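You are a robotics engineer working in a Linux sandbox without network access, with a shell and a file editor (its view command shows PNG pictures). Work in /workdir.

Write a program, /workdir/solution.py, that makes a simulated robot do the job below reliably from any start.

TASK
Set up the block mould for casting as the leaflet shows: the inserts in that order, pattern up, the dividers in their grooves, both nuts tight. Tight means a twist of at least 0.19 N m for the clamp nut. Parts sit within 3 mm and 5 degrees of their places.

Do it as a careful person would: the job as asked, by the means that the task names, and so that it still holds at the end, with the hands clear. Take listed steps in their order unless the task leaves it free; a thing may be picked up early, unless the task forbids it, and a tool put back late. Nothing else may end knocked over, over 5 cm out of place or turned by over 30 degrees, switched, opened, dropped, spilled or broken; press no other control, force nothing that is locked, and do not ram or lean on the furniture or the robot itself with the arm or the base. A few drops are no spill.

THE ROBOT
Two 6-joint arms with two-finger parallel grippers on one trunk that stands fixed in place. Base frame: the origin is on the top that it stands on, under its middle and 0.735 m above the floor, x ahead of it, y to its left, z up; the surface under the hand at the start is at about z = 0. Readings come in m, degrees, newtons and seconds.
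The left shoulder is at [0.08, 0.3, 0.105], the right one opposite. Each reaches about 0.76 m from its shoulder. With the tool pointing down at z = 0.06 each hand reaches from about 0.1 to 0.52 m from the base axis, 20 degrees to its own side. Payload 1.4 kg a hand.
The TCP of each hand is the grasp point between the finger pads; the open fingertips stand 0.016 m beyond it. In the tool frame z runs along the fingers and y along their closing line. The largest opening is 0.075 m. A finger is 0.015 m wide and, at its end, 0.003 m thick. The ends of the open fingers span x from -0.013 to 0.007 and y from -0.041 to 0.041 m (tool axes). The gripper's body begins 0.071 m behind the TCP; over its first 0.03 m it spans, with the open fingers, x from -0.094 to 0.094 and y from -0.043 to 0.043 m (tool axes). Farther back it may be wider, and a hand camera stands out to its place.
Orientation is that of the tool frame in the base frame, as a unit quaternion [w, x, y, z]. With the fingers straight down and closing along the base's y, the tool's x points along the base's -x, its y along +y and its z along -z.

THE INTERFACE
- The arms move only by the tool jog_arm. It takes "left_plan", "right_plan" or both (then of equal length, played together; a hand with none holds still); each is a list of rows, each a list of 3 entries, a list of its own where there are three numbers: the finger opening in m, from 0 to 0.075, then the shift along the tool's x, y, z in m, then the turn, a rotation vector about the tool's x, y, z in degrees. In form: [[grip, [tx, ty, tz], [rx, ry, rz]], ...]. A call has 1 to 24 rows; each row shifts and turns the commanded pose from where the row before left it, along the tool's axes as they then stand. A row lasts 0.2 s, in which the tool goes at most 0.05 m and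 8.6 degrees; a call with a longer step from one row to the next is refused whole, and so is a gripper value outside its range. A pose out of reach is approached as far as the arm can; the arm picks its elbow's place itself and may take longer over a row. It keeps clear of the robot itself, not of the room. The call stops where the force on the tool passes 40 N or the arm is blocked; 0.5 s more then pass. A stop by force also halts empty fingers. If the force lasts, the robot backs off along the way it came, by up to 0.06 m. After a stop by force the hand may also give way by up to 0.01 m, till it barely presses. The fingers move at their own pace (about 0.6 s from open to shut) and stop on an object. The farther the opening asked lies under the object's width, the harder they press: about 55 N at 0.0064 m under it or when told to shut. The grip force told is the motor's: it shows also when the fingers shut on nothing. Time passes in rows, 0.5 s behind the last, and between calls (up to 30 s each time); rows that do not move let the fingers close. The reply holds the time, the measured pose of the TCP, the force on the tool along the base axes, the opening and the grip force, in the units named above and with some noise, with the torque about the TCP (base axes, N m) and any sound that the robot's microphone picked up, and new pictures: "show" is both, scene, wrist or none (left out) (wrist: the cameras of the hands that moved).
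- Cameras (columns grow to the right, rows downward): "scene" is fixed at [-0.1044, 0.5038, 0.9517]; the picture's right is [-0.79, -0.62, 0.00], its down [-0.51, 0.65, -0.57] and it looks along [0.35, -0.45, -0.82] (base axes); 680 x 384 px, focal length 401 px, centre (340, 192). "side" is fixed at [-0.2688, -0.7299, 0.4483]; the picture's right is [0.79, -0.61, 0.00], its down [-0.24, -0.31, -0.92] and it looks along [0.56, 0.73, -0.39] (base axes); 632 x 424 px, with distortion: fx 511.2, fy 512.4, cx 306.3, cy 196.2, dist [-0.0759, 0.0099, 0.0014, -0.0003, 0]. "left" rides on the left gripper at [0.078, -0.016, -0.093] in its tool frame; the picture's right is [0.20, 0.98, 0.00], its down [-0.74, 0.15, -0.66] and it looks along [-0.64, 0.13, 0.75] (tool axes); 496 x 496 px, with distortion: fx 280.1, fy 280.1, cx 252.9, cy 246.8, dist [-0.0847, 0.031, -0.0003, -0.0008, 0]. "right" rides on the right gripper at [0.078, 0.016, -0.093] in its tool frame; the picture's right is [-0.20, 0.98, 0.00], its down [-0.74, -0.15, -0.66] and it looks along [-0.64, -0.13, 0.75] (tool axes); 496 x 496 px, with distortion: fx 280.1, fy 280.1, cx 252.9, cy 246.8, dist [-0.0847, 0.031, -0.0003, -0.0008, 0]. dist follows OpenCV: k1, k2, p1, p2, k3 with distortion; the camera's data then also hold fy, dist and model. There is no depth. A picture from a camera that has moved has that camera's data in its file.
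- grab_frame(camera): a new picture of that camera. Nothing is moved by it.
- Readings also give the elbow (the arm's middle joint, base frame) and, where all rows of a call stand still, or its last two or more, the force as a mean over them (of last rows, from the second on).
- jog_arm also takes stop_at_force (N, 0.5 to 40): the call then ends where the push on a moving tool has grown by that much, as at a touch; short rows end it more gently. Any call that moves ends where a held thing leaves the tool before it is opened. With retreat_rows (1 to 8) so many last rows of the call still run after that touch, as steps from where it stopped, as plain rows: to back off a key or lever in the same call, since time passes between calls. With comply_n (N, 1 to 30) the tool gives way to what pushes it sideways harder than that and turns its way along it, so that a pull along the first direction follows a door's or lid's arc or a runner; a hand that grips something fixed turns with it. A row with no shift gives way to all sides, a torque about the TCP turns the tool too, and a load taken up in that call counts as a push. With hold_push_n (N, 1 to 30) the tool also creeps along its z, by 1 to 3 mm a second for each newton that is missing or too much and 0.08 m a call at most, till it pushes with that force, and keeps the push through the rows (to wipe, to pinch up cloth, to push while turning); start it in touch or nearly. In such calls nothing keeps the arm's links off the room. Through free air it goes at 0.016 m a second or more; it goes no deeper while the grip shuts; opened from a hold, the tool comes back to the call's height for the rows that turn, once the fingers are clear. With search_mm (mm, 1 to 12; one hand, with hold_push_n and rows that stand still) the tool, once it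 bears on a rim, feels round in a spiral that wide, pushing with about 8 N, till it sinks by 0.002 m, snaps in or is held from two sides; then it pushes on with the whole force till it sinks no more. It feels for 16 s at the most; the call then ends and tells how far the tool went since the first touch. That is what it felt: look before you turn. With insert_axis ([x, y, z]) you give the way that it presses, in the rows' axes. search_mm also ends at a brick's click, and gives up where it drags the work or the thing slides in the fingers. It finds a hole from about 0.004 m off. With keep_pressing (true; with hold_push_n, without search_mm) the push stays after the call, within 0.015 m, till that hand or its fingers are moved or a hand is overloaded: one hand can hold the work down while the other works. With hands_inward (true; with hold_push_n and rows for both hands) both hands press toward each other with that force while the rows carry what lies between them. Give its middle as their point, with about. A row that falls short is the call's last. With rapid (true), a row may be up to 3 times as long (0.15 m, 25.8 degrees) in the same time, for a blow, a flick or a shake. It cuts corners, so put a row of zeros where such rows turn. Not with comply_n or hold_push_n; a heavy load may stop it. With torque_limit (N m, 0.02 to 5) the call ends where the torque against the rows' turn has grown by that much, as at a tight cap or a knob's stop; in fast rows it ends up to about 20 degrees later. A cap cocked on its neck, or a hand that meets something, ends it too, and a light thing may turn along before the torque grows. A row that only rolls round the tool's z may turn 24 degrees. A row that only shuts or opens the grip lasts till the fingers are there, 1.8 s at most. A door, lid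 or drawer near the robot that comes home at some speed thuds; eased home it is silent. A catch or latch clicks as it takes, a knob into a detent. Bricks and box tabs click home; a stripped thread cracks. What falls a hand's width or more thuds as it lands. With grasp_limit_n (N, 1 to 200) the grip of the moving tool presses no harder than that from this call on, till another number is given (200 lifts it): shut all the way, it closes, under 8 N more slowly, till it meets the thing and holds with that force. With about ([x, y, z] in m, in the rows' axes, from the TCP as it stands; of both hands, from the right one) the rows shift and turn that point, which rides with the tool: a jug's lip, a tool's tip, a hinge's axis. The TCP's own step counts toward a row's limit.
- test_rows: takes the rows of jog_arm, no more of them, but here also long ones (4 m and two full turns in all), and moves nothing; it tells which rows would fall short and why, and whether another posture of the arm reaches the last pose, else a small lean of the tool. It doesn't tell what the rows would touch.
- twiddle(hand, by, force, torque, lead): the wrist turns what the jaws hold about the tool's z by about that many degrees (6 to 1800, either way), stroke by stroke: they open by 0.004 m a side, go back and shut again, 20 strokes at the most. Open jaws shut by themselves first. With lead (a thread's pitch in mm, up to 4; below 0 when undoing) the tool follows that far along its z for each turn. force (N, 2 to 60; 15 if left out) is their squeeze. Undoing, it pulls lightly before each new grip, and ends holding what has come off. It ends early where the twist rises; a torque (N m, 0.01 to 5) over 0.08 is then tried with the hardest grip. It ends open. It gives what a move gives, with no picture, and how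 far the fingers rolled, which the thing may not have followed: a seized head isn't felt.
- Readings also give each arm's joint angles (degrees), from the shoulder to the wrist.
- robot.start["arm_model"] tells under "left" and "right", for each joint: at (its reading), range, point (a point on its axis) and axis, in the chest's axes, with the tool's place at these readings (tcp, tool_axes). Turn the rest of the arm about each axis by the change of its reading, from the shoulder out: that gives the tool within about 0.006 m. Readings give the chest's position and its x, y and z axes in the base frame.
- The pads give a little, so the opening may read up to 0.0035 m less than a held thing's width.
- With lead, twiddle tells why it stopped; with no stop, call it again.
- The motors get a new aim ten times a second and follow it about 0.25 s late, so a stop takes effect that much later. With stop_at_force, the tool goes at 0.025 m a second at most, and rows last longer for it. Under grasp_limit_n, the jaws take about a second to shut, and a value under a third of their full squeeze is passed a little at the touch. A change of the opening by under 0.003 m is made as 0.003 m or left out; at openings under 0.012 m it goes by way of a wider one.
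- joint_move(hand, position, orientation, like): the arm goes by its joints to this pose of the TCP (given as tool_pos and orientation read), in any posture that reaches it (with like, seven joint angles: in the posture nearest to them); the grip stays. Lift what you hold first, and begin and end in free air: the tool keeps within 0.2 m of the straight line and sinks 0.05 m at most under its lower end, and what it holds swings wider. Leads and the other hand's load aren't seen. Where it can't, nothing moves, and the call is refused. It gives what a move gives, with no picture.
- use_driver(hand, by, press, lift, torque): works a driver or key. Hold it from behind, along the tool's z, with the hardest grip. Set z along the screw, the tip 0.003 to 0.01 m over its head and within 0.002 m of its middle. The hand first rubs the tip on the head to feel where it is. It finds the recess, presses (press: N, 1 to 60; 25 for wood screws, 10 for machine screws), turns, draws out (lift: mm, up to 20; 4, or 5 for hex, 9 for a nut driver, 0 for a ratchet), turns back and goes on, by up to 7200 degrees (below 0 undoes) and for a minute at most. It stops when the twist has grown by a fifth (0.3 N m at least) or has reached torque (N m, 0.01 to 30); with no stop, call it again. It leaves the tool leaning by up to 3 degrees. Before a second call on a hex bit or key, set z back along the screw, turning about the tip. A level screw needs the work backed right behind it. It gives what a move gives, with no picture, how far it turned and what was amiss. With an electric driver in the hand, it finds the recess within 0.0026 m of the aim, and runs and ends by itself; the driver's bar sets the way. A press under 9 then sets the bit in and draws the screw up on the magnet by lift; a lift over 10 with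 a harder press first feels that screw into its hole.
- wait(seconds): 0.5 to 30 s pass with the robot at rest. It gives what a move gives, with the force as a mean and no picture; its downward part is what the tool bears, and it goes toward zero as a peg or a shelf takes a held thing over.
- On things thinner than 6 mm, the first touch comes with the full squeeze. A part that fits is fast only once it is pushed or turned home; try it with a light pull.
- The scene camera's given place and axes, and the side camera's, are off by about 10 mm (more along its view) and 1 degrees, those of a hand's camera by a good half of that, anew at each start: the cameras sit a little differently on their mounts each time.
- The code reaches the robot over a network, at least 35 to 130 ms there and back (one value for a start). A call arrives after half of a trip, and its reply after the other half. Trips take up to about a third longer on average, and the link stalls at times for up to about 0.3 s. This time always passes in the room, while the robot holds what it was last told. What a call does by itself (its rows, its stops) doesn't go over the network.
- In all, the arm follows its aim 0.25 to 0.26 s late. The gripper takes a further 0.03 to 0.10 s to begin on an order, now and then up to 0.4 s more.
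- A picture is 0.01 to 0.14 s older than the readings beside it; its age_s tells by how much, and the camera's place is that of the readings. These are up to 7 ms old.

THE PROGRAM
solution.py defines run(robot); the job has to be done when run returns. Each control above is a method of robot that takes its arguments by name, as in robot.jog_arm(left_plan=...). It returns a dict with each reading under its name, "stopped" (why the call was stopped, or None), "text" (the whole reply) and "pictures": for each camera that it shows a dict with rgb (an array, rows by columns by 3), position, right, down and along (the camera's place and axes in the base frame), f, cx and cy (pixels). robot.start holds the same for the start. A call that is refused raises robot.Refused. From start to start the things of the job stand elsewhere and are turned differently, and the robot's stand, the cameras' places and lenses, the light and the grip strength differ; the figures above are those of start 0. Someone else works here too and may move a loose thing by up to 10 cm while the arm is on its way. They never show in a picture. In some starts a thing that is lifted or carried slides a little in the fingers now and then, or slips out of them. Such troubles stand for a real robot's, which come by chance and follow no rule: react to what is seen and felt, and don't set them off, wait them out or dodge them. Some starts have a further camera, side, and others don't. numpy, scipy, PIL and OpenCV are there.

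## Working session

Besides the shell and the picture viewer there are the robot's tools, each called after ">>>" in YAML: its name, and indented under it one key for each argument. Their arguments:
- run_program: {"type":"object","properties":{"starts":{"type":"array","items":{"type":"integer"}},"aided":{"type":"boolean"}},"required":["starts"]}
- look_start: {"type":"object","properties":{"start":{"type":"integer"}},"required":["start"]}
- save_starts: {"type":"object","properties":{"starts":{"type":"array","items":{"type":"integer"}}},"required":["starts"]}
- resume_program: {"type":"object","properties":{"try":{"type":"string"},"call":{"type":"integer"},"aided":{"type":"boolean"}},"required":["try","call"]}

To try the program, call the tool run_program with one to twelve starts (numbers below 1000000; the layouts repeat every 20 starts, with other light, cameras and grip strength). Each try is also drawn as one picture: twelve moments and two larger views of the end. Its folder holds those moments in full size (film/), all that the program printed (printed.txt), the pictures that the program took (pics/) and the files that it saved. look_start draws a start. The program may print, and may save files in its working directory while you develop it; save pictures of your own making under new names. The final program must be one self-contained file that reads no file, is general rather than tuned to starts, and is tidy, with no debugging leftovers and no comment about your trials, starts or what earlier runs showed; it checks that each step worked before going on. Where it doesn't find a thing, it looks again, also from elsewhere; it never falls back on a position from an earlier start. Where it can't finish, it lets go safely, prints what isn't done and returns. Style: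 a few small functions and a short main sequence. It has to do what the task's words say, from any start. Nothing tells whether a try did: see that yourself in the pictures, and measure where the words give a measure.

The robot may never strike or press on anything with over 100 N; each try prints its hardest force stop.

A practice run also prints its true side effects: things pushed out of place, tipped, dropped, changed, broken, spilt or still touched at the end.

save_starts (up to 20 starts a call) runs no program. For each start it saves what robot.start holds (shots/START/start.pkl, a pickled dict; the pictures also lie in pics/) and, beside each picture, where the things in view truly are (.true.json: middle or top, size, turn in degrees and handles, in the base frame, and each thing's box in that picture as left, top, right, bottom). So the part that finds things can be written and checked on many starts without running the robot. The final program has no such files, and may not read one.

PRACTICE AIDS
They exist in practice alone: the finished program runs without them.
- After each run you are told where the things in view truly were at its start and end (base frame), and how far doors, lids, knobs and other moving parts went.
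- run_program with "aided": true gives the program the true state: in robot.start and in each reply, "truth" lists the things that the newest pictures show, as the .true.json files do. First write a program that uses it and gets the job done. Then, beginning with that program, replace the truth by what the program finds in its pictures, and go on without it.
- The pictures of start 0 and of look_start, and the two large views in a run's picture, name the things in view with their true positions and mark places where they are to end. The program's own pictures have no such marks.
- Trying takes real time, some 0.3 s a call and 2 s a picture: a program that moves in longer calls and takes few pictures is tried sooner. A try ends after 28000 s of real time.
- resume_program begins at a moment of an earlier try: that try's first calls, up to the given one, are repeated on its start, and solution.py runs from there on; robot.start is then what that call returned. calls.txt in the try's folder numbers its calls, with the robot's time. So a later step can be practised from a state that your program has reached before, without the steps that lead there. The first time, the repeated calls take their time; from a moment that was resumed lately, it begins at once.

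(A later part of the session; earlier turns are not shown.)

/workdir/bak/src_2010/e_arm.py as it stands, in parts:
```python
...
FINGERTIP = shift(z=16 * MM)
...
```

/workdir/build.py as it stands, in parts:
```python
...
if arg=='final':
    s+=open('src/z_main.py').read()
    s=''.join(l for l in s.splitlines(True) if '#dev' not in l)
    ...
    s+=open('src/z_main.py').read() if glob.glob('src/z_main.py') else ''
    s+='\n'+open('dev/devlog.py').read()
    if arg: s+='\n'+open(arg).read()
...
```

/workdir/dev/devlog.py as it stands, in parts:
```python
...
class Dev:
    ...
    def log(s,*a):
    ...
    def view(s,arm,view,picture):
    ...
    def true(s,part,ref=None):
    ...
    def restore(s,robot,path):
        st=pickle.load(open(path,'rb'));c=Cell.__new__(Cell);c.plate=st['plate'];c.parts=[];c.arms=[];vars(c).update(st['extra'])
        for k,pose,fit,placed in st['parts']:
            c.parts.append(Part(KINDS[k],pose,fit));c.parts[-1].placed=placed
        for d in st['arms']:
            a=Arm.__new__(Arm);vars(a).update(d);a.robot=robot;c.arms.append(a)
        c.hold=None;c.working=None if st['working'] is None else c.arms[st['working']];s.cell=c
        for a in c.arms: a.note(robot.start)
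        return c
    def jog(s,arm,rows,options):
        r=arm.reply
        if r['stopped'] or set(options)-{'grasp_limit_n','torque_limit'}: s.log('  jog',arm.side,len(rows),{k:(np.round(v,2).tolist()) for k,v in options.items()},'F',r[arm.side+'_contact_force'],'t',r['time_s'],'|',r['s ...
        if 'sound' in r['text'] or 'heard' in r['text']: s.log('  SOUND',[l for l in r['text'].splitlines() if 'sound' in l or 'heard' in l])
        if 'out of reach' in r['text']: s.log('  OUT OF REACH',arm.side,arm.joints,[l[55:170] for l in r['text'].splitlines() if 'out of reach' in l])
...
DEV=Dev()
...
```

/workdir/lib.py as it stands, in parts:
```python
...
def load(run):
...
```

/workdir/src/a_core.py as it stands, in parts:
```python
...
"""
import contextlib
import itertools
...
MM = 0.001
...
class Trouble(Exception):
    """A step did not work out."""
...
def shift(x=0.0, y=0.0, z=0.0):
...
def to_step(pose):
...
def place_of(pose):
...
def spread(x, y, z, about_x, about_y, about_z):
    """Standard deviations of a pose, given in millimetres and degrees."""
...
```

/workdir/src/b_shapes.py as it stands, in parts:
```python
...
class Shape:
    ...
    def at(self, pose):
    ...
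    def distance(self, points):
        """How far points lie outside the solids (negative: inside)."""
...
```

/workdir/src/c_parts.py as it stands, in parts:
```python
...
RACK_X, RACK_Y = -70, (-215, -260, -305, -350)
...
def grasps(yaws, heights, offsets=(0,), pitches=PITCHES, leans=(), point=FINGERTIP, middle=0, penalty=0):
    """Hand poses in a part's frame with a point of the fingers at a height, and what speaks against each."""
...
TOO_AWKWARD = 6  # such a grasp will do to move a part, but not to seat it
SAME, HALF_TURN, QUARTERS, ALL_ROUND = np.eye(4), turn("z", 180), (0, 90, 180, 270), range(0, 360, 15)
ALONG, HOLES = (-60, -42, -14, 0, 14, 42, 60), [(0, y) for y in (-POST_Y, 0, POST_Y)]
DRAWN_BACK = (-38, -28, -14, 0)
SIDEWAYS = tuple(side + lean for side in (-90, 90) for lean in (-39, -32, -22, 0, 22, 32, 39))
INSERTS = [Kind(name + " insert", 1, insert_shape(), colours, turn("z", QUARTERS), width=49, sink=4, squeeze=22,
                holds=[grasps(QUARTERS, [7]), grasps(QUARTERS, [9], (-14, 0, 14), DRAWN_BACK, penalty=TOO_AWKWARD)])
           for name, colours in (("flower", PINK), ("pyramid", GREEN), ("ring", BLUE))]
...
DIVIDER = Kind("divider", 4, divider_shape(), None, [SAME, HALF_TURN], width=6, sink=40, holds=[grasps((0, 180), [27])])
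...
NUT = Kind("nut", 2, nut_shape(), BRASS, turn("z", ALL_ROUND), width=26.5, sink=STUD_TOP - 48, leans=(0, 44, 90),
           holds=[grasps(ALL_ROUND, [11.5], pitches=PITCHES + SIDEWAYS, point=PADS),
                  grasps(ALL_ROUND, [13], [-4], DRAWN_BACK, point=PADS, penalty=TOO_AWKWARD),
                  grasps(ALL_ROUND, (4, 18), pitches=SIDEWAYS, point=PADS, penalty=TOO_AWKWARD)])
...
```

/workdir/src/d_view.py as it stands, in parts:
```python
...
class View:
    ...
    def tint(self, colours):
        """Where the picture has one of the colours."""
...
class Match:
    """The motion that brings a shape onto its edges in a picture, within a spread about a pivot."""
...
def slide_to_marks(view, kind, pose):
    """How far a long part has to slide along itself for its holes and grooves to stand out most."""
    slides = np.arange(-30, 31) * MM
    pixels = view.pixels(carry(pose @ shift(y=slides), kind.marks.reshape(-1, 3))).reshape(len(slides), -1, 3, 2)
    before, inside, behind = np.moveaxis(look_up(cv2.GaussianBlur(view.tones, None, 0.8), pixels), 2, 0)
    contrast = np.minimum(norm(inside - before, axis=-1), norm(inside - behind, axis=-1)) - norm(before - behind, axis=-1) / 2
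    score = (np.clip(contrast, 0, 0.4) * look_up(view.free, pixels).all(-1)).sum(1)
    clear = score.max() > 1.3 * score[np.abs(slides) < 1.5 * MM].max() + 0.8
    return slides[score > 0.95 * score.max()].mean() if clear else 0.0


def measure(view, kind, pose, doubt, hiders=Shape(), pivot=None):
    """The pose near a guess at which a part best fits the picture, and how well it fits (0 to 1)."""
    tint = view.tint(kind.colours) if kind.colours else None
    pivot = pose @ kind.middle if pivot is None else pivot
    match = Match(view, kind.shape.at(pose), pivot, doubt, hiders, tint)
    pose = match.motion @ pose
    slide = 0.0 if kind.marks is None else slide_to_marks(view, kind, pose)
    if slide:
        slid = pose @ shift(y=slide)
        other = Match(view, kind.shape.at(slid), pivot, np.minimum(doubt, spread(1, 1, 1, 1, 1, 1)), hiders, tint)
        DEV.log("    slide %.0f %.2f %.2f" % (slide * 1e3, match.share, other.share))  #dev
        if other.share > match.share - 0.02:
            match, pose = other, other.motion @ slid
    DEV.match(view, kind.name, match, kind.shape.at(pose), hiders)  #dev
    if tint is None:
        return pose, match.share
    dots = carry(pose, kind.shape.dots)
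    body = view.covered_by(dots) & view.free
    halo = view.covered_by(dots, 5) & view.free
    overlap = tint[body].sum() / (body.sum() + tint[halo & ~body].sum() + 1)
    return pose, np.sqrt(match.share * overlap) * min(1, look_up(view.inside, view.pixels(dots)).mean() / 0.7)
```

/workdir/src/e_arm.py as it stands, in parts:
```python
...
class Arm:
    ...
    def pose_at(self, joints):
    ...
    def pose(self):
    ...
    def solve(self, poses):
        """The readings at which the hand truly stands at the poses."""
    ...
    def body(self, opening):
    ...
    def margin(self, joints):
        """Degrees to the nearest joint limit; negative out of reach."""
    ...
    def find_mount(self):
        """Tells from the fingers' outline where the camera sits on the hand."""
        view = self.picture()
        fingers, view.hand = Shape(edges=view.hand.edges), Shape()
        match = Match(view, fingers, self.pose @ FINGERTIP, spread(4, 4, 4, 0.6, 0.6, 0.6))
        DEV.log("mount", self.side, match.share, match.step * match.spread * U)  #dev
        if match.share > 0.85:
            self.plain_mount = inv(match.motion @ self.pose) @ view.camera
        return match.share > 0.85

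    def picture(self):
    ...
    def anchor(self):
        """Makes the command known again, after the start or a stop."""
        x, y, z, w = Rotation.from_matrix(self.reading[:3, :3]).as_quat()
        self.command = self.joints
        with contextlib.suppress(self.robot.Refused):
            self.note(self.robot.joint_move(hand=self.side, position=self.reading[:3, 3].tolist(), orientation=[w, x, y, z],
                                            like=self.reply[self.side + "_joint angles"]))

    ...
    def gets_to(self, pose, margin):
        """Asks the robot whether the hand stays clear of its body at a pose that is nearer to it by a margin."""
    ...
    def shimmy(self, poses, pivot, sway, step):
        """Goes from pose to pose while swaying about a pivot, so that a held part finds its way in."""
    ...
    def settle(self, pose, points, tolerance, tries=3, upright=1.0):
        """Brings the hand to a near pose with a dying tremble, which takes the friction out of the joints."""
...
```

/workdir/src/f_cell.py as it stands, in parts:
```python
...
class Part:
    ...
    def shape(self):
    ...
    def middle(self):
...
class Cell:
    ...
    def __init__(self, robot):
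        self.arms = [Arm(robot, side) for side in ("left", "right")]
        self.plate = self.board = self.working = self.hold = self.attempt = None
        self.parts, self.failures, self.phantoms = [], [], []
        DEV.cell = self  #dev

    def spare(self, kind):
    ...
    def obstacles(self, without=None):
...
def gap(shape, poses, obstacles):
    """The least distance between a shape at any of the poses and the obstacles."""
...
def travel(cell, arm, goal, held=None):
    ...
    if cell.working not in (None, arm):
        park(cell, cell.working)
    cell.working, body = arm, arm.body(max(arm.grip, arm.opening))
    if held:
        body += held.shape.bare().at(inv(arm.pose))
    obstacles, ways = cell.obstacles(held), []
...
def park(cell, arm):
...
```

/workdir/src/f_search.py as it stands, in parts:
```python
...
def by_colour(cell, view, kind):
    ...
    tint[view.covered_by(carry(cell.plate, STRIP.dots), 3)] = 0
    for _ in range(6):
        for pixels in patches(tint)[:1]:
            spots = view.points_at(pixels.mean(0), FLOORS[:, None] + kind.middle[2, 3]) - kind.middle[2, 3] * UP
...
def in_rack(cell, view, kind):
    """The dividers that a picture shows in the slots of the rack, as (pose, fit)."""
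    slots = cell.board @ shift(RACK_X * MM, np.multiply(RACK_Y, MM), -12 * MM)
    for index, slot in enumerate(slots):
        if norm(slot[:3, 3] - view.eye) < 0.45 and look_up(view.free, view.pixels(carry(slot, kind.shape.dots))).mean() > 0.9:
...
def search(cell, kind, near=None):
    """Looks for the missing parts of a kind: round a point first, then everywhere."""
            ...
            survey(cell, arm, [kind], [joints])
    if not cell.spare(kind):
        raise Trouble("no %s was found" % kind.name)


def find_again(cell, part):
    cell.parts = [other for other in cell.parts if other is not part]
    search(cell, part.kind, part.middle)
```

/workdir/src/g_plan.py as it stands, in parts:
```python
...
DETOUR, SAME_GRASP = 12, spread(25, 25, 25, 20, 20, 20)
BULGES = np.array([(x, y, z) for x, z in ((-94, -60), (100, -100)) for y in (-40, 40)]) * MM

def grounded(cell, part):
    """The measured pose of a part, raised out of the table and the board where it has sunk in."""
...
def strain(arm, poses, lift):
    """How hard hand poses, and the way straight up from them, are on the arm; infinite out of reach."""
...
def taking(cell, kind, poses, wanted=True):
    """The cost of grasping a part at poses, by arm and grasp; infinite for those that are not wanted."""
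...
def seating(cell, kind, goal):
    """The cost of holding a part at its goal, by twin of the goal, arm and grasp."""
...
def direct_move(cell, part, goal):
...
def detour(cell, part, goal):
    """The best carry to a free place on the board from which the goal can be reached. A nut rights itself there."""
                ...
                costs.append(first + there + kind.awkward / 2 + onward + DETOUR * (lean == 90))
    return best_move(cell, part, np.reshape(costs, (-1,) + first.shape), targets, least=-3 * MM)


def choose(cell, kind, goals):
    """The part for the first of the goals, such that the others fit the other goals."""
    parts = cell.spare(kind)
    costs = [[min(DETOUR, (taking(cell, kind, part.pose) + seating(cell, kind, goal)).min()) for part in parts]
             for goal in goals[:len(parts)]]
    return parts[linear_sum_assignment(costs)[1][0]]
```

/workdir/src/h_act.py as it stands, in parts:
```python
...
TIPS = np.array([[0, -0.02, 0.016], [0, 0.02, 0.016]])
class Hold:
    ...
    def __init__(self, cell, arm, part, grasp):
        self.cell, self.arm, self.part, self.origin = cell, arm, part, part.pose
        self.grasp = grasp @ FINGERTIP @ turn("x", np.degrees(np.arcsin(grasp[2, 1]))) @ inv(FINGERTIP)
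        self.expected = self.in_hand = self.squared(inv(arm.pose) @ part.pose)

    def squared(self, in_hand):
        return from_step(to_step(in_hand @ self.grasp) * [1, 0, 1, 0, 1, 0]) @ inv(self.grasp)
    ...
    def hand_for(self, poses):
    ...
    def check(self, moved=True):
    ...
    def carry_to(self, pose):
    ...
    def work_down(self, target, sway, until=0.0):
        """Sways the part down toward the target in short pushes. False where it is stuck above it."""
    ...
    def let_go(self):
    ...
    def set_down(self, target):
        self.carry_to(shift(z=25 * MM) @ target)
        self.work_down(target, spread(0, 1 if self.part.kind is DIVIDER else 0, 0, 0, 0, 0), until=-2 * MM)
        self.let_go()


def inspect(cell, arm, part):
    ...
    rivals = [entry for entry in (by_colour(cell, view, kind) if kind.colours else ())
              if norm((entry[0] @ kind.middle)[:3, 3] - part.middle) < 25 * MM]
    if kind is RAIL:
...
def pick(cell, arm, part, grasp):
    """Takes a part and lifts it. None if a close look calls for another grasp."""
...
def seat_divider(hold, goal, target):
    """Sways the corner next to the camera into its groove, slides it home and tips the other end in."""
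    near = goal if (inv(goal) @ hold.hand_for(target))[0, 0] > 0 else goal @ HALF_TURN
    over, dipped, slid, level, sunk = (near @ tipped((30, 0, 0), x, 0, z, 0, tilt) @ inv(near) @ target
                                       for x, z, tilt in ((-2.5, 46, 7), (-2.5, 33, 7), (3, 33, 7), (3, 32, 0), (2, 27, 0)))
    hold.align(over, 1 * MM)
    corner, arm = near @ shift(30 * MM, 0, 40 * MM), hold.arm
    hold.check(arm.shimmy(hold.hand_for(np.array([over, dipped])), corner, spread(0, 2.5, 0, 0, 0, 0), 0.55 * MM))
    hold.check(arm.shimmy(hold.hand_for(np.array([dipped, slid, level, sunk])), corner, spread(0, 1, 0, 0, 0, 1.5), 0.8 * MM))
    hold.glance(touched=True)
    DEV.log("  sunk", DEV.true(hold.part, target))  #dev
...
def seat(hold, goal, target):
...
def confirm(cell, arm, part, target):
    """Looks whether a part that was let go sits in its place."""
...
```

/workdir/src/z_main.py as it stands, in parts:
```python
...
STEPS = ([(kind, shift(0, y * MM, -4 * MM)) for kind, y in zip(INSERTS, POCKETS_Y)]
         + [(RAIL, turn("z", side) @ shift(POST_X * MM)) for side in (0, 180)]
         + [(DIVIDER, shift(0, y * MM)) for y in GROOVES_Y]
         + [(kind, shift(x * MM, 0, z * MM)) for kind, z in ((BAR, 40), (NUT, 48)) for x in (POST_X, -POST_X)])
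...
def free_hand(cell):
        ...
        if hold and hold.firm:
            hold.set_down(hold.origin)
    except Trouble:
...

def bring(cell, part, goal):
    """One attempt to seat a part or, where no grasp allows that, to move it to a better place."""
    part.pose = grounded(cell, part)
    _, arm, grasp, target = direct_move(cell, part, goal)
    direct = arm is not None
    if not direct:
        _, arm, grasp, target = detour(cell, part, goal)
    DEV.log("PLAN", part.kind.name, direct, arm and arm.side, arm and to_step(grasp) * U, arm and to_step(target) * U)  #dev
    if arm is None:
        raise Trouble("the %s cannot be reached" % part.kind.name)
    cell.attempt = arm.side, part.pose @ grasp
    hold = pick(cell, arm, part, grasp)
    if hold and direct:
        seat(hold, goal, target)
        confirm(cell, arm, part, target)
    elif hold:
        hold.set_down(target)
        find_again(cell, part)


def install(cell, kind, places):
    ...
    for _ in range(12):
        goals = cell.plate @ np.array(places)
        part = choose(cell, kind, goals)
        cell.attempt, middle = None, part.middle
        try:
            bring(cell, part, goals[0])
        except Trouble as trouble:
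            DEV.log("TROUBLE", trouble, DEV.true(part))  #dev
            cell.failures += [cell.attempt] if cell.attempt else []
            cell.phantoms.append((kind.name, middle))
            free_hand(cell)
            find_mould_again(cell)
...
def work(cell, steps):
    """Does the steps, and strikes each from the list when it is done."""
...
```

View /workdir/v/a.png

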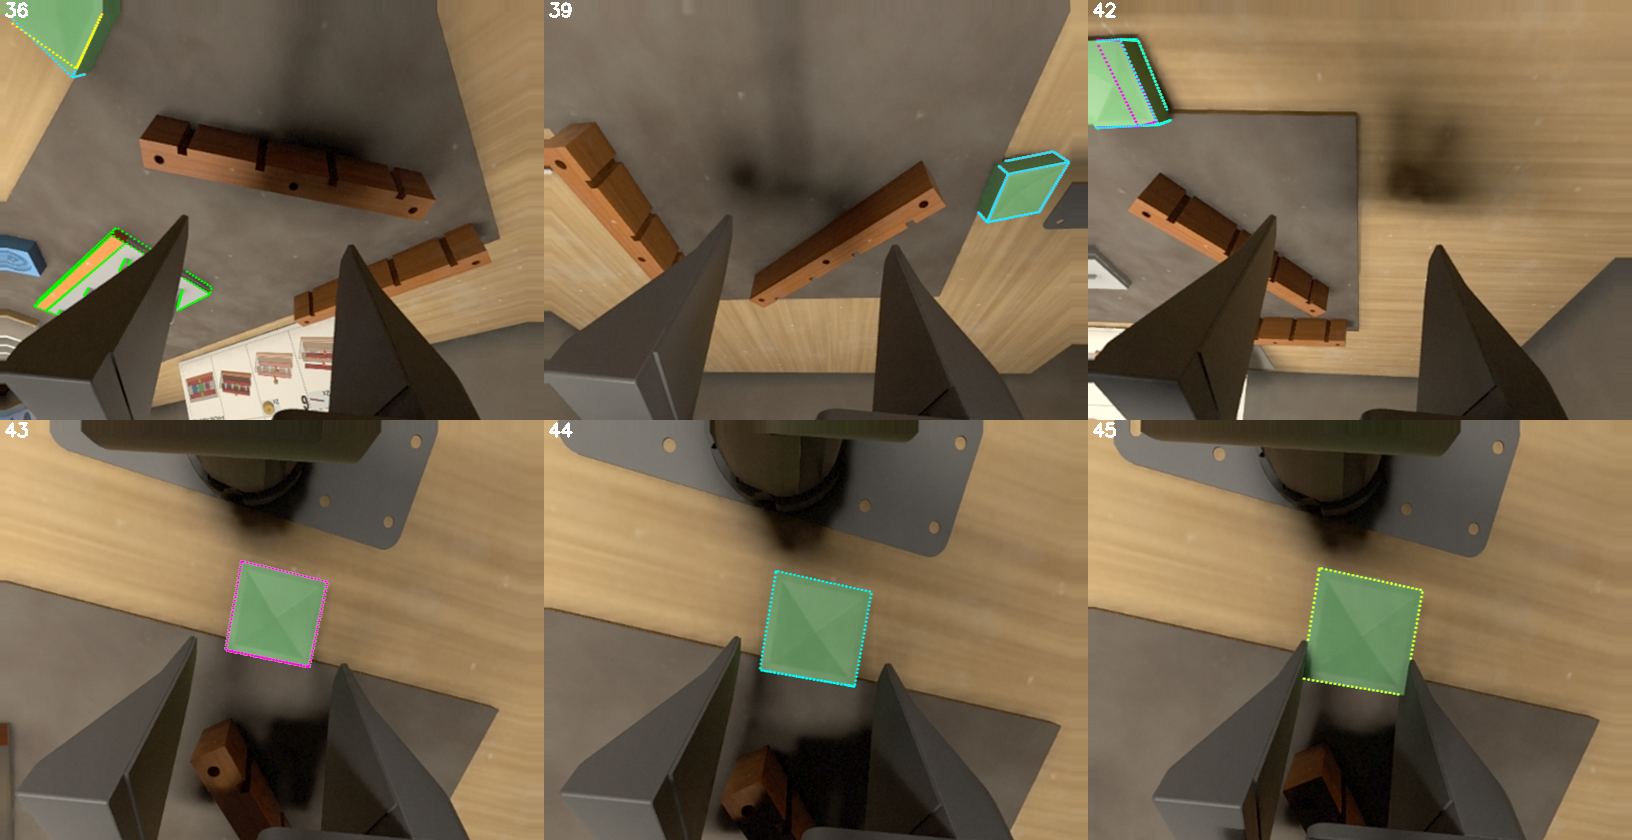

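```bash
cd /workdir; cp -r src bak/src_025; python3 - <<'E'
import re
def sub(f,a,b,n=1):
    s=open(f).read();assert s.count(a)>=1,(f,a);open(f,'w').write(s.replace(a,b) if n==0 else s.replace(a,b,n))
sub('dev/devlog.py',"set(options)-{'grasp_limit_n','torque_limit'}: s.log('  jog',arm.side,len(rows),{k:(np.round(v,2).tolist()) for k,v in options.items()}","set(options)-{'grasp_limit_n','torque_limit','rapid'}: s.log('  jog',arm.side,len(rows),options")
sub('src/e_arm.py','''        match = Match(view, fingers, self.pose @ FINGERTIP, spread(4, 4, 4, 0.6, 0.6, 0.6))
        DEV.log("mount", self.side, match.share, match.step * match.spread * U)  #dev
        if match.share > 0.85:
            self.plain_mount = inv(match.motion @ self.pose) @ view.camera
        return match.share > 0.85
''','''        pivot = place_of(self.pose @ FINGERTIP) @ inv(place_of(view.camera)) @ view.camera
        match = max((Match(view, fingers, pivot, spread(size, size, 1.6 * size, 0.6, 0.6, 0.6)) for size in (4, 7, 10)),
                    key=lambda match: match.share)
        DEV.log("mount", self.side, match.share, match.step * match.spread * U)  #dev
        if match.share > 0.8:
            self.plain_mount = inv(match.motion @ self.pose) @ view.camera
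        return match.share > 0.8
''')
sub('src/f_cell.py','''        park(cell, cell.working)
    cell.working, body''','''        park(cell, cell.working)
    if cell.working is not arm:
        arm.command = None
    cell.working, body''')
sub('src/e_arm.py','"""Makes the command known again, after the start or a stop."""','"""Makes the command known again, after the start or a stop of either arm."""')
sub('src/d_view.py','slides = np.arange(-30, 31) * MM','slides = np.arange(-62, 63) * MM')
E
cat > dev/p2.py <<'E'
def run(robot):
    import glob
    cks=sorted(glob.glob('/workdir/runs/025_start14/ck*.pkl'),key=lambda f:int(f.split('ck')[-1][:-4]))
    c=DEV.restore(robot,cks[1])
    for a in c.arms: a.command=None
    part=c.spare(INSERTS[1])[0];P0=part.pose;goal=c.plate@STEPS[1][1];k=part.kind
    arm=c.arms[0];DEV.log(part.middle,arm.stand)
    g,aw=grasps(QUARTERS,[9],(-20,-14,0,14),(-52,-45,-38,-28,-14),penalty=TOO_AWKWARD)
    obst=c.obstacles()
    for d in (0,-.006,.006):
        u=np.r_[part.middle[:2]-arm.stand,0];part.pose=shift(*u/norm(u)*d)@P0;part.pose=grounded(c,part)
        DEV.log('d',d,norm(part.middle[:2]-arm.stand))
        for (yaw,off,pitch),gr in zip(itertools.product(QUARTERS,(-20,-14,0,14),(-52,-45,-38,-28,-14)),g):
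            h=part.pose@gr;m=arm.margin(arm.solve(h));m2=arm.margin(arm.solve(shift(z=.04)@h))
            if m>-3: DEV.log(yaw,off,pitch,'m %.0f %.0f'%(m,m2),arm.solve(h).round(),'strain %.1f'%strain(arm,h,.04),'gap %.0f'%(1e3*gap(arm.body(.067),shift(z=np.array([0,12,30])*MM)@h,obst)),arm.gets_to(h,.006),arm.gets_to(h,-.003))
E
python3 build.py dev/p2.py
```

```text
1711 lines
```

>>> run_program:
  starts: [14]
  aided: true

```text
start 14: the program ran to its end; ended at 47 s after 388 calls; force stops 0; side effects: none; picture: runs/026_start14/film.png
truly, at the start (base frame, m): flower insert middle [0.176, 0.491, 0.019], turned -179.0 degrees; pyramid insert middle [0.15, 0.338, 0.014], turned 93.0 degrees; ring insert middle [0.203, 0.051, 0.019], turned 122.0 degrees; grooved rail middle [0.316, 0.39, 0.029], turned 39.0 degrees; clamp bar middle [0.38, -0.24, 0.021], turned -91.0 degrees; grooved rail middle [0.497, 0.377, 0.029], turned 91.0 degrees; clamp bar middle [0.44, -0.24, 0.021], turned -89.0 degrees; divider middle [0.26, -0.155, 0.029], turned -90.0 degrees; divider middle [0.26, -0.2, 0.029], turned -90.0 degrees; divider middle [0.26, -0.245, 0.029], turned -90.0 degrees; divider middle [0.26, -0.29, 0.029], turned -90.0 degrees; clamp nut middle [0.201, -0.379, 0.017], turned 77.0 degrees; clamp nut middle [0.294, -0.399, 0.012], turned -42.0 degrees; mould base middle [0.33, 0.06, 0.045], turned -90.0 degrees; block mould work board middle [0.35, 0.06, 0.011], turned -90.0 degrees; leaflet middle [0.657, 0.094, 0.133], turned -90.0 degrees
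truly, at the end (base frame, m): flower insert middle [0.176, 0.491, 0.019], turned -179.0 degrees; pyramid insert middle [0.15, 0.338, 0.014], turned 93.0 degrees; ring insert middle [0.203, 0.051, 0.019], turned 122.0 degrees; grooved rail middle [0.316, 0.39, 0.029], turned 39.0 degrees; clamp bar middle [0.38, -0.24, 0.021], turned -91.0 degrees; grooved rail middle [0.497, 0.377, 0.029], turned 91.0 degrees; clamp bar middle [0.44, -0.24, 0.021], turned -89.0 degrees; divider middle [0.26, -0.155, 0.029], turned -90.0 degrees; divider middle [0.26, -0.2, 0.029], turned -90.0 degrees; divider middle [0.26, -0.245, 0.029], turned -90.0 degrees; divider middle [0.26, -0.29, 0.029], turned -90.0 degrees; clamp nut middle [0.201, -0.379, 0.017], turned 77.0 degrees; clamp nut middle [0.294, -0.399, 0.012], turned -42.0 degrees; mould base middle [0.33, 0.06, 0.045], turned -90.0 degrees; block mould work board middle [0.35, 0.06, 0.011], turned -90.0 degrees; leaflet middle [0.657, 0.094, 0.133], turned -90.0 degrees
```

```bash
cd /workdir; sed -E 's/ +/ /g' runs/026_start14/log.txt | awk '/^d /{n++} n==1||NR<2' | cut -c1-120 | head -70
```

```text
[0.17 0.35 0.02] [0.08 0.31]
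d 0 0.09730501016050663
0 -20 -52 m 16 6 [ 72. 22. 138. 70. 25. -0.] strain inf gap -22 False False
0 -20 -45 m 18 7 [ 72. 13. 141. 68. 24. -3.] strain inf gap -8 False False
0 -20 -38 m 19 8 [ 72. 4. 144. 67. 23. -6.] strain 0.7 gap 5 False False
0 -20 -28 m 21 9 [ 70. -9. 147. 65. 22. -11.] strain 0.6 gap 7 False False
0 -20 -14 m 18 11 [ 66. -28. 152. 65. 18. -20.] strain 0.6 gap -5 False False
0 -14 -52 m 15 5 [ 73. 23. 136. 71. 24. 0.] strain inf gap -22 False False
0 -14 -45 m 17 7 [ 73. 14. 139. 69. 23. -2.] strain inf gap -9 False False
0 -14 -38 m 19 8 [ 72. 6. 142. 67. 23. -5.] strain 0.7 gap 5 False False
0 -14 -28 m 21 10 [ 71. -7. 146. 65. 21. -10.] strain 0.6 gap 7 False False
0 -14 -14 m 19 11 [ 67. -26. 151. 64. 18. -19.] strain 0.5 gap 1 False False
0 0 -52 m 14 4 [ 74. 25. 133. 72. 23. 1.] strain inf gap -23 False False
0 0 -45 m 16 6 [ 74. 17. 136. 70. 23. -1.] strain inf gap -9 False False
0 0 -38 m 18 8 [ 74. 8. 139. 68. 22. -4.] strain 0.8 gap 5 False False
0 0 -28 m 21 10 [ 73. -4. 143. 65. 21. -9.] strain 0.6 gap 7 False False
0 0 -14 m 21 12 [ 70. -22. 149. 63. 17. -16.] strain 0.5 gap 7 False False
0 14 -52 m 12 3 [ 75. 27. 130. 74. 22. 2.] strain inf gap -23 False False
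0 14 -45 m 15 5 [ 75. 19. 133. 71. 22. -1.] strain inf gap -9 False False
0 14 -38 m 18 7 [ 75. 11. 136. 68. 21. -3.] strain 0.8 gap 5 False False
0 14 -28 m 21 10 [ 74. -1. 141. 65. 20. -7.] strain 0.6 gap 7 False False
0 14 -14 m 23 13 [ 72. -18. 147. 62. 17. -14.] strain 0.4 gap 7 False False
90 -20 -28 m 3 -4 [137. -33. 167. 75. 28. -35.] strain inf gap -27 False False
90 -20 -14 m 6 -2 [105. -56. 162. 80. 26. -72.] strain inf gap -26 False False
90 -14 -28 m -0 -3 [140. -30. 166. 75. 26. -31.] strain inf gap -27 False False
90 -14 -14 m 6 -3 [112. -54. 163. 80. 25. -65.] strain inf gap -27 False False
90 0 -14 m 6 -5 [126. -48. 163. 80. 22. -50.] strain inf gap -26 False False
90 14 -14 m 3 -4 [137. -43. 162. 79. 18. -39.] strain inf gap -27 False False
180 -20 -52 m 13 11 [-54. 5. 157. 61. -30. 19.] strain inf gap -21 False False
180 -20 -45 m 12 9 [-52. -7. 158. 62. -29. 25.] strain inf gap -27 False False
180 -20 -38 m 10 8 [-50. -19. 160. 65. -28. 31.] strain 0.8 gap -22 False False
180 -20 -28 m 10 6 [-43. -37. 160. 68. -25. 43.] strain 1.0 gap -25 False False
180 -20 -14 m 11 7 [-19. -57. 159. 71. -14. 72.] strain 0.8 gap -25 False False
180 -14 -52 m 15 11 [-55. 6. 155. 62. -29. 18.] strain inf gap -22 False False
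180 -14 -45 m 13 9 [-54. -6. 157. 63. -28. 23.] strain inf gap -25 False False
180 -14 -38 m 11 8 [-52. -17. 159. 65. -27. 29.] strain 0.8 gap -27 False False
180 -14 -28 m 10 6 [-45. -34. 160. 68. -24. 40.] strain 0.9 gap -25 False False
180 -14 -14 m 11 7 [-24. -55. 159. 71. -15. 66.] strain 0.9 gap -24 False False
180 0 -52 m 18 10 [-58. 9. 152. 63. -27. 16.] strain inf gap -19 False False
180 0 -45 m 15 9 [-57. -2. 155. 64. -26. 20.] strain inf gap -23 False False
180 0 -38 m 14 8 [-55. -13. 156. 65. -25. 25.] strain 0.8 gap -23 False False
180 0 -28 m 12 7 [-51. -30. 158. 67. -22. 34.] strain 0.9 gap -24 False False
180 0 -14 m 12 6 [-35. -51. 158. 71. -15. 55.] strain 0.9 gap -24 False False
180 14 -52 m 21 9 [-61. 11. 149. 65. -26. 14.] strain inf gap -17 False False
180 14 -45 m 18 9 [-60. 1. 152. 65. -25. 18.] strain inf gap -15 False False
180 14 -38 m 16 8 [-59. -10. 154. 65. -23. 22.] strain 0.7 gap -21 False False
180 14 -28 m 14 7 [-55. -25. 156. 67. -21. 30.] strain 0.8 gap -24 False False
180 14 -14 m 13 7 [-43. -46. 157. 70. -15. 47.] strain 0.9 gap -24 False False
270 -20 -52 m 15 5 [ 14. 15. 133. 71. -5. 13.] strain 1.3 gap -23 False True
270 -20 -45 m 17 6 [ 14. 7. 136. 69. -4. 15.] strain 0.9 gap -15 False False
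270 -20 -38 m 19 8 [ 16. -1. 139. 67. -3. 16.] strain 0.7 gap -7 False False
270 -20 -28 m 21 10 [ 18. -13. 144. 65. -2. 19.] strain 0.6 gap 8 False False
270 -20 -14 m 21 12 [ 23. -30. 149. 63. 2. 24.] strain 0.5 gap -9 False False
270 -14 -52 m 14 4 [ 13. 16. 132. 72. -5. 13.] strain 1.5 gap -23 True True
270 -14 -45 m 16 6 [ 14. 8. 135. 70. -4. 14.] strain 1.0 gap -14 False False
270 -14 -38 m 18 8 [ 15. 0. 138. 68. -3. 16.] strain 0.8 gap -6 False False
270 -14 -28 m 21 10 [ 17. -11. 142. 65. -2. 19.] strain 0.6 gap 9 False False
270 -14 -14 m 22 13 [ 22. -29. 148. 63. 2. 24.] strain 0.5 gap -8 False False
270 0 -52 m 12 3 [ 13. 18. 128. 74. -4. 13.] strain inf gap -22 True True
270 0 -45 m 15 5 [ 13. 11. 131. 71. -4. 14.] strain 1.2 gap -13 True True
270 0 -38 m 18 7 [ 14. 3. 135. 68. -3. 15.] strain 0.8 gap -4 False False
270 0 -28 m 21 10 [ 16. -8. 139. 65. -1. 18.] strain 0.6 gap 7 False False
270 0 -14 m 24 14 [ 20. -25. 146. 62. 2. 22.] strain 0.4 gap -5 False False
270 14 -52 m 10 1 [ 12. 20. 124. 76. -4. 12.] strain inf gap -20 True True
270 14 -45 m 14 4 [ 13. 13. 128. 72. -3. 13.] strain 1.5 gap -11 True True
270 14 -38 m 17 7 [ 14. 5. 131. 69. -2. 15.] strain 0.9 gap -6 True True
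270 14 -28 m 21 10 [ 15. -6. 136. 65. -1. 17.] strain 0.6 gap 4 False False
270 14 -14 m 25 15 [ 19. -22. 143. 61. 2. 20.] strain 0.4 gap -2 False False
```

```bash
cd /workdir; python3 ov.py 025_start7 3 2.0 260 117 119 120 122 123 124
```

```text
(no output)
```

View /workdir/v/a.png

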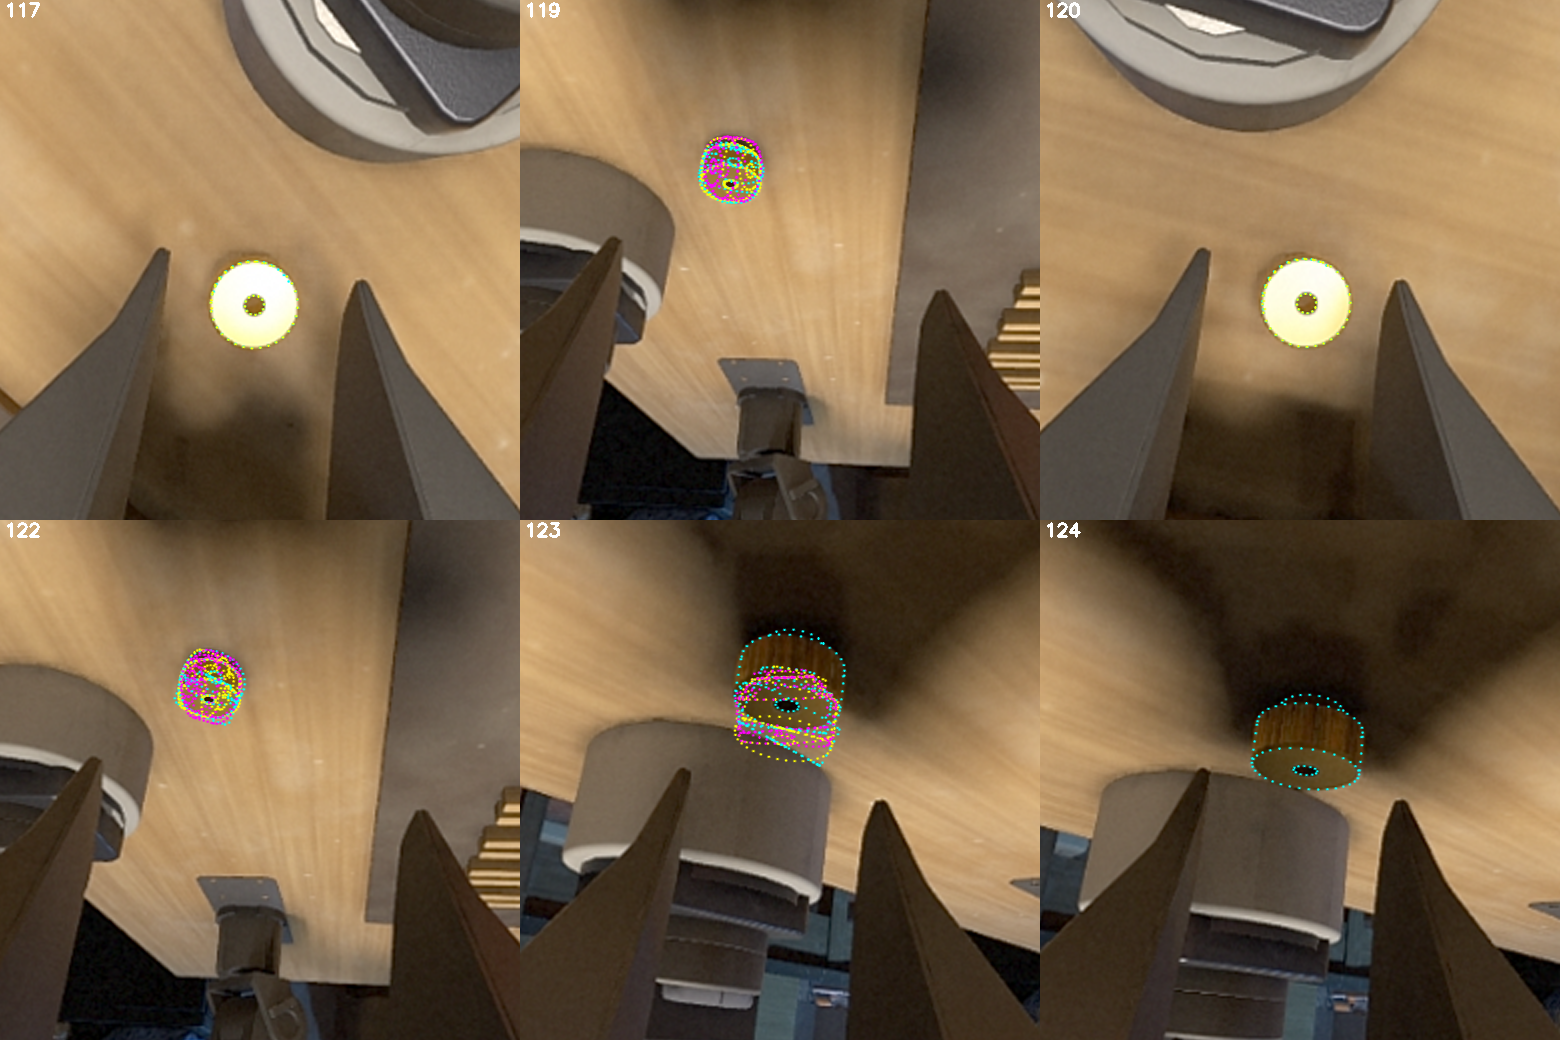

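```bash
cd /workdir; cat > ed.py <<'E'
def sub(f,a,b):
    f='/workdir/'+f;s=open(f).read();assert s.count(a)==1,(f,a,s.count(a));open(f,'w').write(s.replace(a,b))
E
python3 - <<'E'
from ed import sub
sub('src/d_view.py','''    overlap = tint[body].sum() / (body.sum() + tint[halo & ~body].sum() + 1)
''','''    glare = view.rgb[..., :2].min(-1) > 235
    overlap = np.maximum(tint, glare)[body].sum() / (body.sum() + tint[halo & ~body].sum() + 1)
''')
sub('src/c_parts.py','DRAWN_BACK = (-38, -28, -14, 0)','DRAWN_BACK = (-42, -37, -32, -26, -14, 0)')
sub('src/c_parts.py','grasps(QUARTERS, [9], (-14, 0, 14), DRAWN_BACK','grasps(QUARTERS, [9], (-14, 0, 12, 20), DRAWN_BACK')
sub('src/g_plan.py','targets, least=-3 * MM)','targets, least=-7 * MM)')
sub('src/g_plan.py','''def choose(cell, kind, goals):
    """The part for the first of the goals, such that the others fit the other goals."""
    parts = cell.spare(kind)
    costs = [[min(DETOUR, (taking(cell, kind, part.pose) + seating(cell, kind, goal)).min()) for part in parts]
             for goal in goals[:len(parts)]]
    return parts[linear_sum_assignment(costs)[1][0]]
''','''def choose(cell, kind, goals):
    """A part and a move for the first of the goals; if possible, such that the other parts fit the other goals."""
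    parts = cell.spare(kind)
    for part in parts:
        part.pose = grounded(cell, part)
    costs = [[min(DETOUR, (taking(cell, kind, part.pose) + seating(cell, kind, goal)).min()) for part in parts]
             for goal in goals[:len(parts)]]
    parts.insert(0, parts.pop(linear_sum_assignment(costs)[1][0]))
    for planner, part in itertools.product((direct_move, detour), parts):
        _, arm, grasp, target = planner(cell, part, goals[0])
        if arm:
            return part, Move(arm, grasp, target, planner is direct_move)
    return parts[0], None
''')
sub('src/g_plan.py','''BULGES =''','''Move = collections.namedtuple("Move", "arm grasp target direct")
BULGES =''')
sub('src/a_core.py','import contextlib','import collections\nimport contextlib')
sub('src/z_main.py','''def bring(cell, part, goal):
    """One attempt to seat a part or, where no grasp allows that, to move it to a better place."""
    part.pose = grounded(cell, part)
    _, arm, grasp, target = direct_move(cell, part, goal)
    direct = arm is not None
    if not direct:
        _, arm, grasp, target = detour(cell, part, goal)
    DEV.log("PLAN", part.kind.name, direct, arm and arm.side, arm and to_step(grasp) * U, arm and to_step(target) * U)  #dev
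    if arm is None:
        raise Trouble("the %s cannot be reached" % part.kind.name)
    cell.attempt = arm.side, part.pose @ grasp
    hold = pick(cell, arm, part, grasp)
    if hold and direct:
        seat(hold, goal, target)
        confirm(cell, arm, part, target)
    elif hold:
        hold.set_down(target)
        find_again(cell, part)
''','''def bring(cell, part, move, goal):
    """One attempt to seat a part or, where no grasp allows that, to move it to a better place."""
    DEV.log("PLAN", part.kind.name, move and (move.direct, move.arm.side, to_step(move.grasp) * U, to_step(move.target) * U))  #dev
    if move is None:
        raise Trouble("the %s cannot be reached" % part.kind.name)
    hold = pick(cell, move.arm, part, move.grasp)
    if hold and move.direct:
        seat(hold, goal, move.target)
        confirm(cell, move.arm, part, move.target)
    elif hold:
        hold.set_down(move.target)
        cell.stands.append(part.pose)
        if part.kind is NUT:
            find_again(cell, part)
''')
sub('src/z_main.py','''        goals = cell.plate @ np.array(places)
        part = choose(cell, kind, goals)
        cell.attempt, middle = None, part.middle
        try:
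            bring(cell, part, goals[0])
        except Trouble as trouble:
            DEV.log("TROUBLE", trouble, DEV.true(part))  #dev
            cell.failures += [cell.attempt] if cell.attempt else []
            cell.phantoms.append((kind.name, middle))
''','''        if not cell.spare(kind):
            search(cell, kind)
        goals = cell.plate @ np.array(places)
        part, move = choose(cell, kind, goals)
        pose, middle = part.pose, part.middle
        try:
            bring(cell, part, move, goals[0])
        except Trouble as trouble:
            DEV.log("TROUBLE", trouble, DEV.true(part))  #dev
            cell.failures += [(move.arm.side, pose @ move.grasp)] if move else []
            cell.phantoms.append((kind.name, middle))
''')
sub('src/z_main.py','hold.set_down(hold.origin)','hold.put_back()')
sub('src/f_cell.py','''self.working = self.hold = self.attempt = None
        self.parts, self.failures, self.phantoms = [], [], []''','''self.working = self.hold = None
        self.parts, self.failures, self.phantoms, self.stands = [], [], [], []''')
sub('src/f_search.py','''    """The dividers that a picture shows in the slots of the rack, as (pose, fit)."""
    slots = cell.board @ shift(RACK_X * MM, np.multiply(RACK_Y, MM), -12 * MM)
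''','''    """The dividers that a picture shows in the slots of the rack or where something was set down, as (pose, fit)."""
    slots = np.array([*cell.board @ shift(RACK_X * MM, np.multiply(RACK_Y, MM), -12 * MM), *cell.stands])
''')
sub('src/h_act.py','''        self.cell, self.arm, self.part, self.origin = cell, arm, part, part.pose
''','''        self.cell, self.arm, self.part, self.tries = cell, arm, part, 0
''')
sub('src/h_act.py','''        self.expected = self.in_hand = self.squared(inv(arm.pose) @ part.pose)
''','''        self.expected = self.in_hand = self.squared(inv(arm.pose) @ part.pose)
        self.origin = arm.joints, self.in_hand
''')
sub('src/h_act.py','''        self.carry_to(shift(z=25 * MM) @ target)
        self.work_down(target, spread(0, 1 if self.part.kind is DIVIDER else 0, 0, 0, 0, 0), until=-2 * MM)
        self.let_go()
''','''        thin, over = self.part.kind is DIVIDER, shift(z=22 * MM) @ target
        self.carry_to(over)
        self.arm.settle(self.hand_for(over), TIPS, (1 if thin else 4) * MM, 3, 0.3)
        self.work_down(target, spread(0, 1.2 * thin, 0, 0, 0, 0), until=-2 * MM)
        self.let_go()

    def put_back(self):
        self.set_down(self.arm.pose_at(self.origin[0]) @ self.origin[1])
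''')
sub('src/h_act.py','''              if norm((entry[0] @ kind.middle)[:3, 3] - part.middle) < 25 * MM]''','''              if kind.shape.at(entry[0]).distance(part.middle) < 12 * MM]''')
sub('src/h_act.py','''    """Sways the corner next to the camera into its groove, slides it home and tips the other end in."""''','''    """Dips the corner next to the camera between the rails, sways it into its groove and tips the other end in."""''')
sub('src/h_act.py','''((-2.5, 46, 7), (-2.5, 33, 7), (3, 33, 7), (3, 32, 0), (2, 27, 0)))''','''((-7, 46, 9), (-5, 32, 9), (4, 32, 9), (3.5, 31, 0), (2, 26, 0)))''')
sub('src/h_act.py','''    hold.check(arm.shimmy(hold.hand_for(np.array([over, dipped])), corner, spread(0, 2.5, 0, 0, 0, 0), 0.55 * MM))
    hold.check(arm.shimmy(hold.hand_for(np.array([dipped, slid, level, sunk])), corner, spread(0, 1, 0, 0, 0, 1.5), 0.8 * MM))
''','''    sway = spread(0, 2.3 + 0.6 * hold.tries, 0, 0, 0, 0)
    hold.check(arm.shimmy(hold.hand_for(np.array([over, dipped])), corner, sway, 1 * MM))
    DEV.log("   dipped", to_step(inv(dipped @ shift(30 * MM * np.sign((inv(near) @ target)[0, 0]))) @ hold.pose @ shift(30 * MM * np.sign((inv(near) @ target)[0, 0]))) * U, arm.reply[arm.side + "_contact_force"])  #dev
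    hold.check(arm.shimmy(hold.hand_for(np.array([dipped, slid])), corner, sway, 0.4 * MM))
    DEV.log("   slid", to_step(inv(slid @ shift(30 * MM * np.sign((inv(near) @ target)[0, 0]))) @ hold.pose @ shift(30 * MM * np.sign((inv(near) @ target)[0, 0]))) * U, arm.reply[arm.side + "_contact_force"])  #dev
    hold.check(arm.shimmy(hold.hand_for(np.array([slid, level, sunk])), corner, spread(0, 1, 0, 0, 0, 1.5 + 0.5 * hold.tries), 0.8 * MM))
''')
sub('src/h_act.py','''    for _ in range(6):
        if method(hold, goal, target):''','''    for hold.tries in range(6):
        if method(hold, goal, target):''')
sub('dev/devlog.py',"vars(c).update(st['extra'])","c.stands=[];vars(c).update(st['extra'])")
E
grep -E "CHECKPOINT (5|11)" runs/025_start{1,6,12,14,15,8,2}/log.txt
cat > dev/r1.py <<'E'
def run(robot):
    import glob
    t=robot.start['time_s'];best=None
    for f in glob.glob('/workdir/runs/025_start*/log.txt'):
        for l in open(f):
            if l.startswith('CHECKPOINT') and abs(float(l.split()[-1])-t)<.35:
                ck=f[:-7]+'ck%s.pkl'%l.split()[-3];st=pickle.load(open(ck,'rb'))
                d=sum(norm(np.subtract(a['reply'][a['side']+'_tool_pos'],robot.start[a['side']+'_tool_pos'])) for a in st['arms'])
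                if best is None or d<best[0]: best=d,ck,int(l.split()[1])
    DEV.log('RESUME',best);c=DEV.restore(robot,best[1]);k=best[2]
    steps=list(STEPS)[k:(9 if k==5 else 12)]
    work(c,steps)
E
python3 build.py dev/r1.py
```

```text
runs/025_start1/log.txt:CHECKPOINT 5 rail call 249 t 417.0
runs/025_start1/log.txt:CHECKPOINT 11 clamp bar call 453 t 810.8
runs/025_start6/log.txt:CHECKPOINT 5 rail call 296 t 482.6
runs/025_start12/log.txt:CHECKPOINT 5 rail call 274 t 467.4
runs/025_start12/log.txt:CHECKPOINT 11 clamp bar call 517 t 962.2
runs/025_start14/log.txt:CHECKPOINT 5 rail call 458 t 479.4
runs/025_start15/log.txt:CHECKPOINT 5 rail call 267 t 454.5
runs/025_start15/log.txt:CHECKPOINT 11 clamp bar call 461 t 838.5
runs/025_start8/log.txt:CHECKPOINT 5 rail call 260 t 360.9
runs/025_start8/log.txt:CHECKPOINT 11 clamp bar call 456 t 720.6
runs/025_start2/log.txt:CHECKPOINT 5 rail call 431 t 621.3
runs/025_start2/log.txt:CHECKPOINT 11 clamp bar call 640 t 994.8
1726 lines
```

```bash
cd /workdir; python3 - <<'E'
from ed import sub
sub('src/z_main.py','''        cell.stands.append(part.pose)
        if part.kind is NUT:''','''        if part.kind is DIVIDER:
            cell.stands.append(part.pose)
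        elif part.kind is NUT:''')
sub('src/f_search.py',"where something was set down","where one was set down")
E
python3 build.py dev/r1.py
```

```text
1727 lines
```

>>> resume_program:
  try: "025_start6"
  call: 296
  aided: true

```text
start 6: the program ran to its end; ended at 744 s after 143 calls; force stops 0; side effects: none; picture: runs/027_start6/film.png
truly, at the start (base frame, m): flower insert middle [0.263, 0.05, 0.019], turned 117.0 degrees; pyramid insert middle [0.127, 0.111, 0.01], turned -106.0 degrees; ring insert middle [0.217, 0.312, 0.018], turned 162.0 degrees; grooved rail middle [0.558, 0.231, 0.029], turned -95.0 degrees; clamp bar middle [0.43, -0.39, 0.021], turned -91.0 degrees; grooved rail middle [0.488, 0.155, 0.029], turned 88.0 degrees; clamp bar middle [0.49, -0.39, 0.021], turned -89.0 degrees; divider middle [0.31, -0.305, 0.029], turned -90.0 degrees; divider middle [0.31, -0.35, 0.029], turned -90.0 degrees; divider middle [0.31, -0.395, 0.029], turned -90.0 degrees; divider middle [0.31, -0.44, 0.029], turned -90.0 degrees; clamp nut middle [0.306, -0.257, 0.017], turned 5.0 degrees; clamp nut middle [0.367, -0.339, 0.017], turned -97.0 degrees; block mould work board middle [0.4, -0.09, 0.011], turned -90.0 degrees; mould base middle [0.38, -0.09, 0.045], turned -90.0 degrees; leaflet middle [0.698, -0.129, 0.133], turned -89.0 degrees
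truly, at the end (base frame, m): flower insert middle [0.38, -0.034, 0.027], turned 90.0 degrees; pyramid insert middle [0.38, -0.089, 0.027], turned -180.0 degrees; ring insert middle [0.38, -0.146, 0.027], turned 180.0 degrees; grooved rail middle [0.343, -0.09, 0.042], turned -90.0 degrees; clamp bar middle [0.43, -0.39, 0.021], turned -91.0 degrees; grooved rail middle [0.417, -0.09, 0.042], turned 90.0 degrees; clamp bar middle [0.49, -0.39, 0.021], turned -89.0 degrees; divider middle [0.38, -0.006, 0.042], turned -90.0 degrees; divider middle [0.38, -0.174, 0.042], turned -90.0 degrees; divider middle [0.381, -0.062, 0.042], turned -90.0 degrees; divider middle [0.38, -0.118, 0.042], turned -90.0 degrees; clamp nut middle [0.306, -0.257, 0.017], turned 5.0 degrees; clamp nut middle [0.367, -0.339, 0.017], turned -97.0 degrees; mould base middle [0.38, -0.09, 0.045], turned -90.0 degrees; block mould work board middle [0.4, -0.09, 0.011], turned -90.0 degrees; leaflet middle [0.698, -0.129, 0.133], turned -89.0 degrees
```

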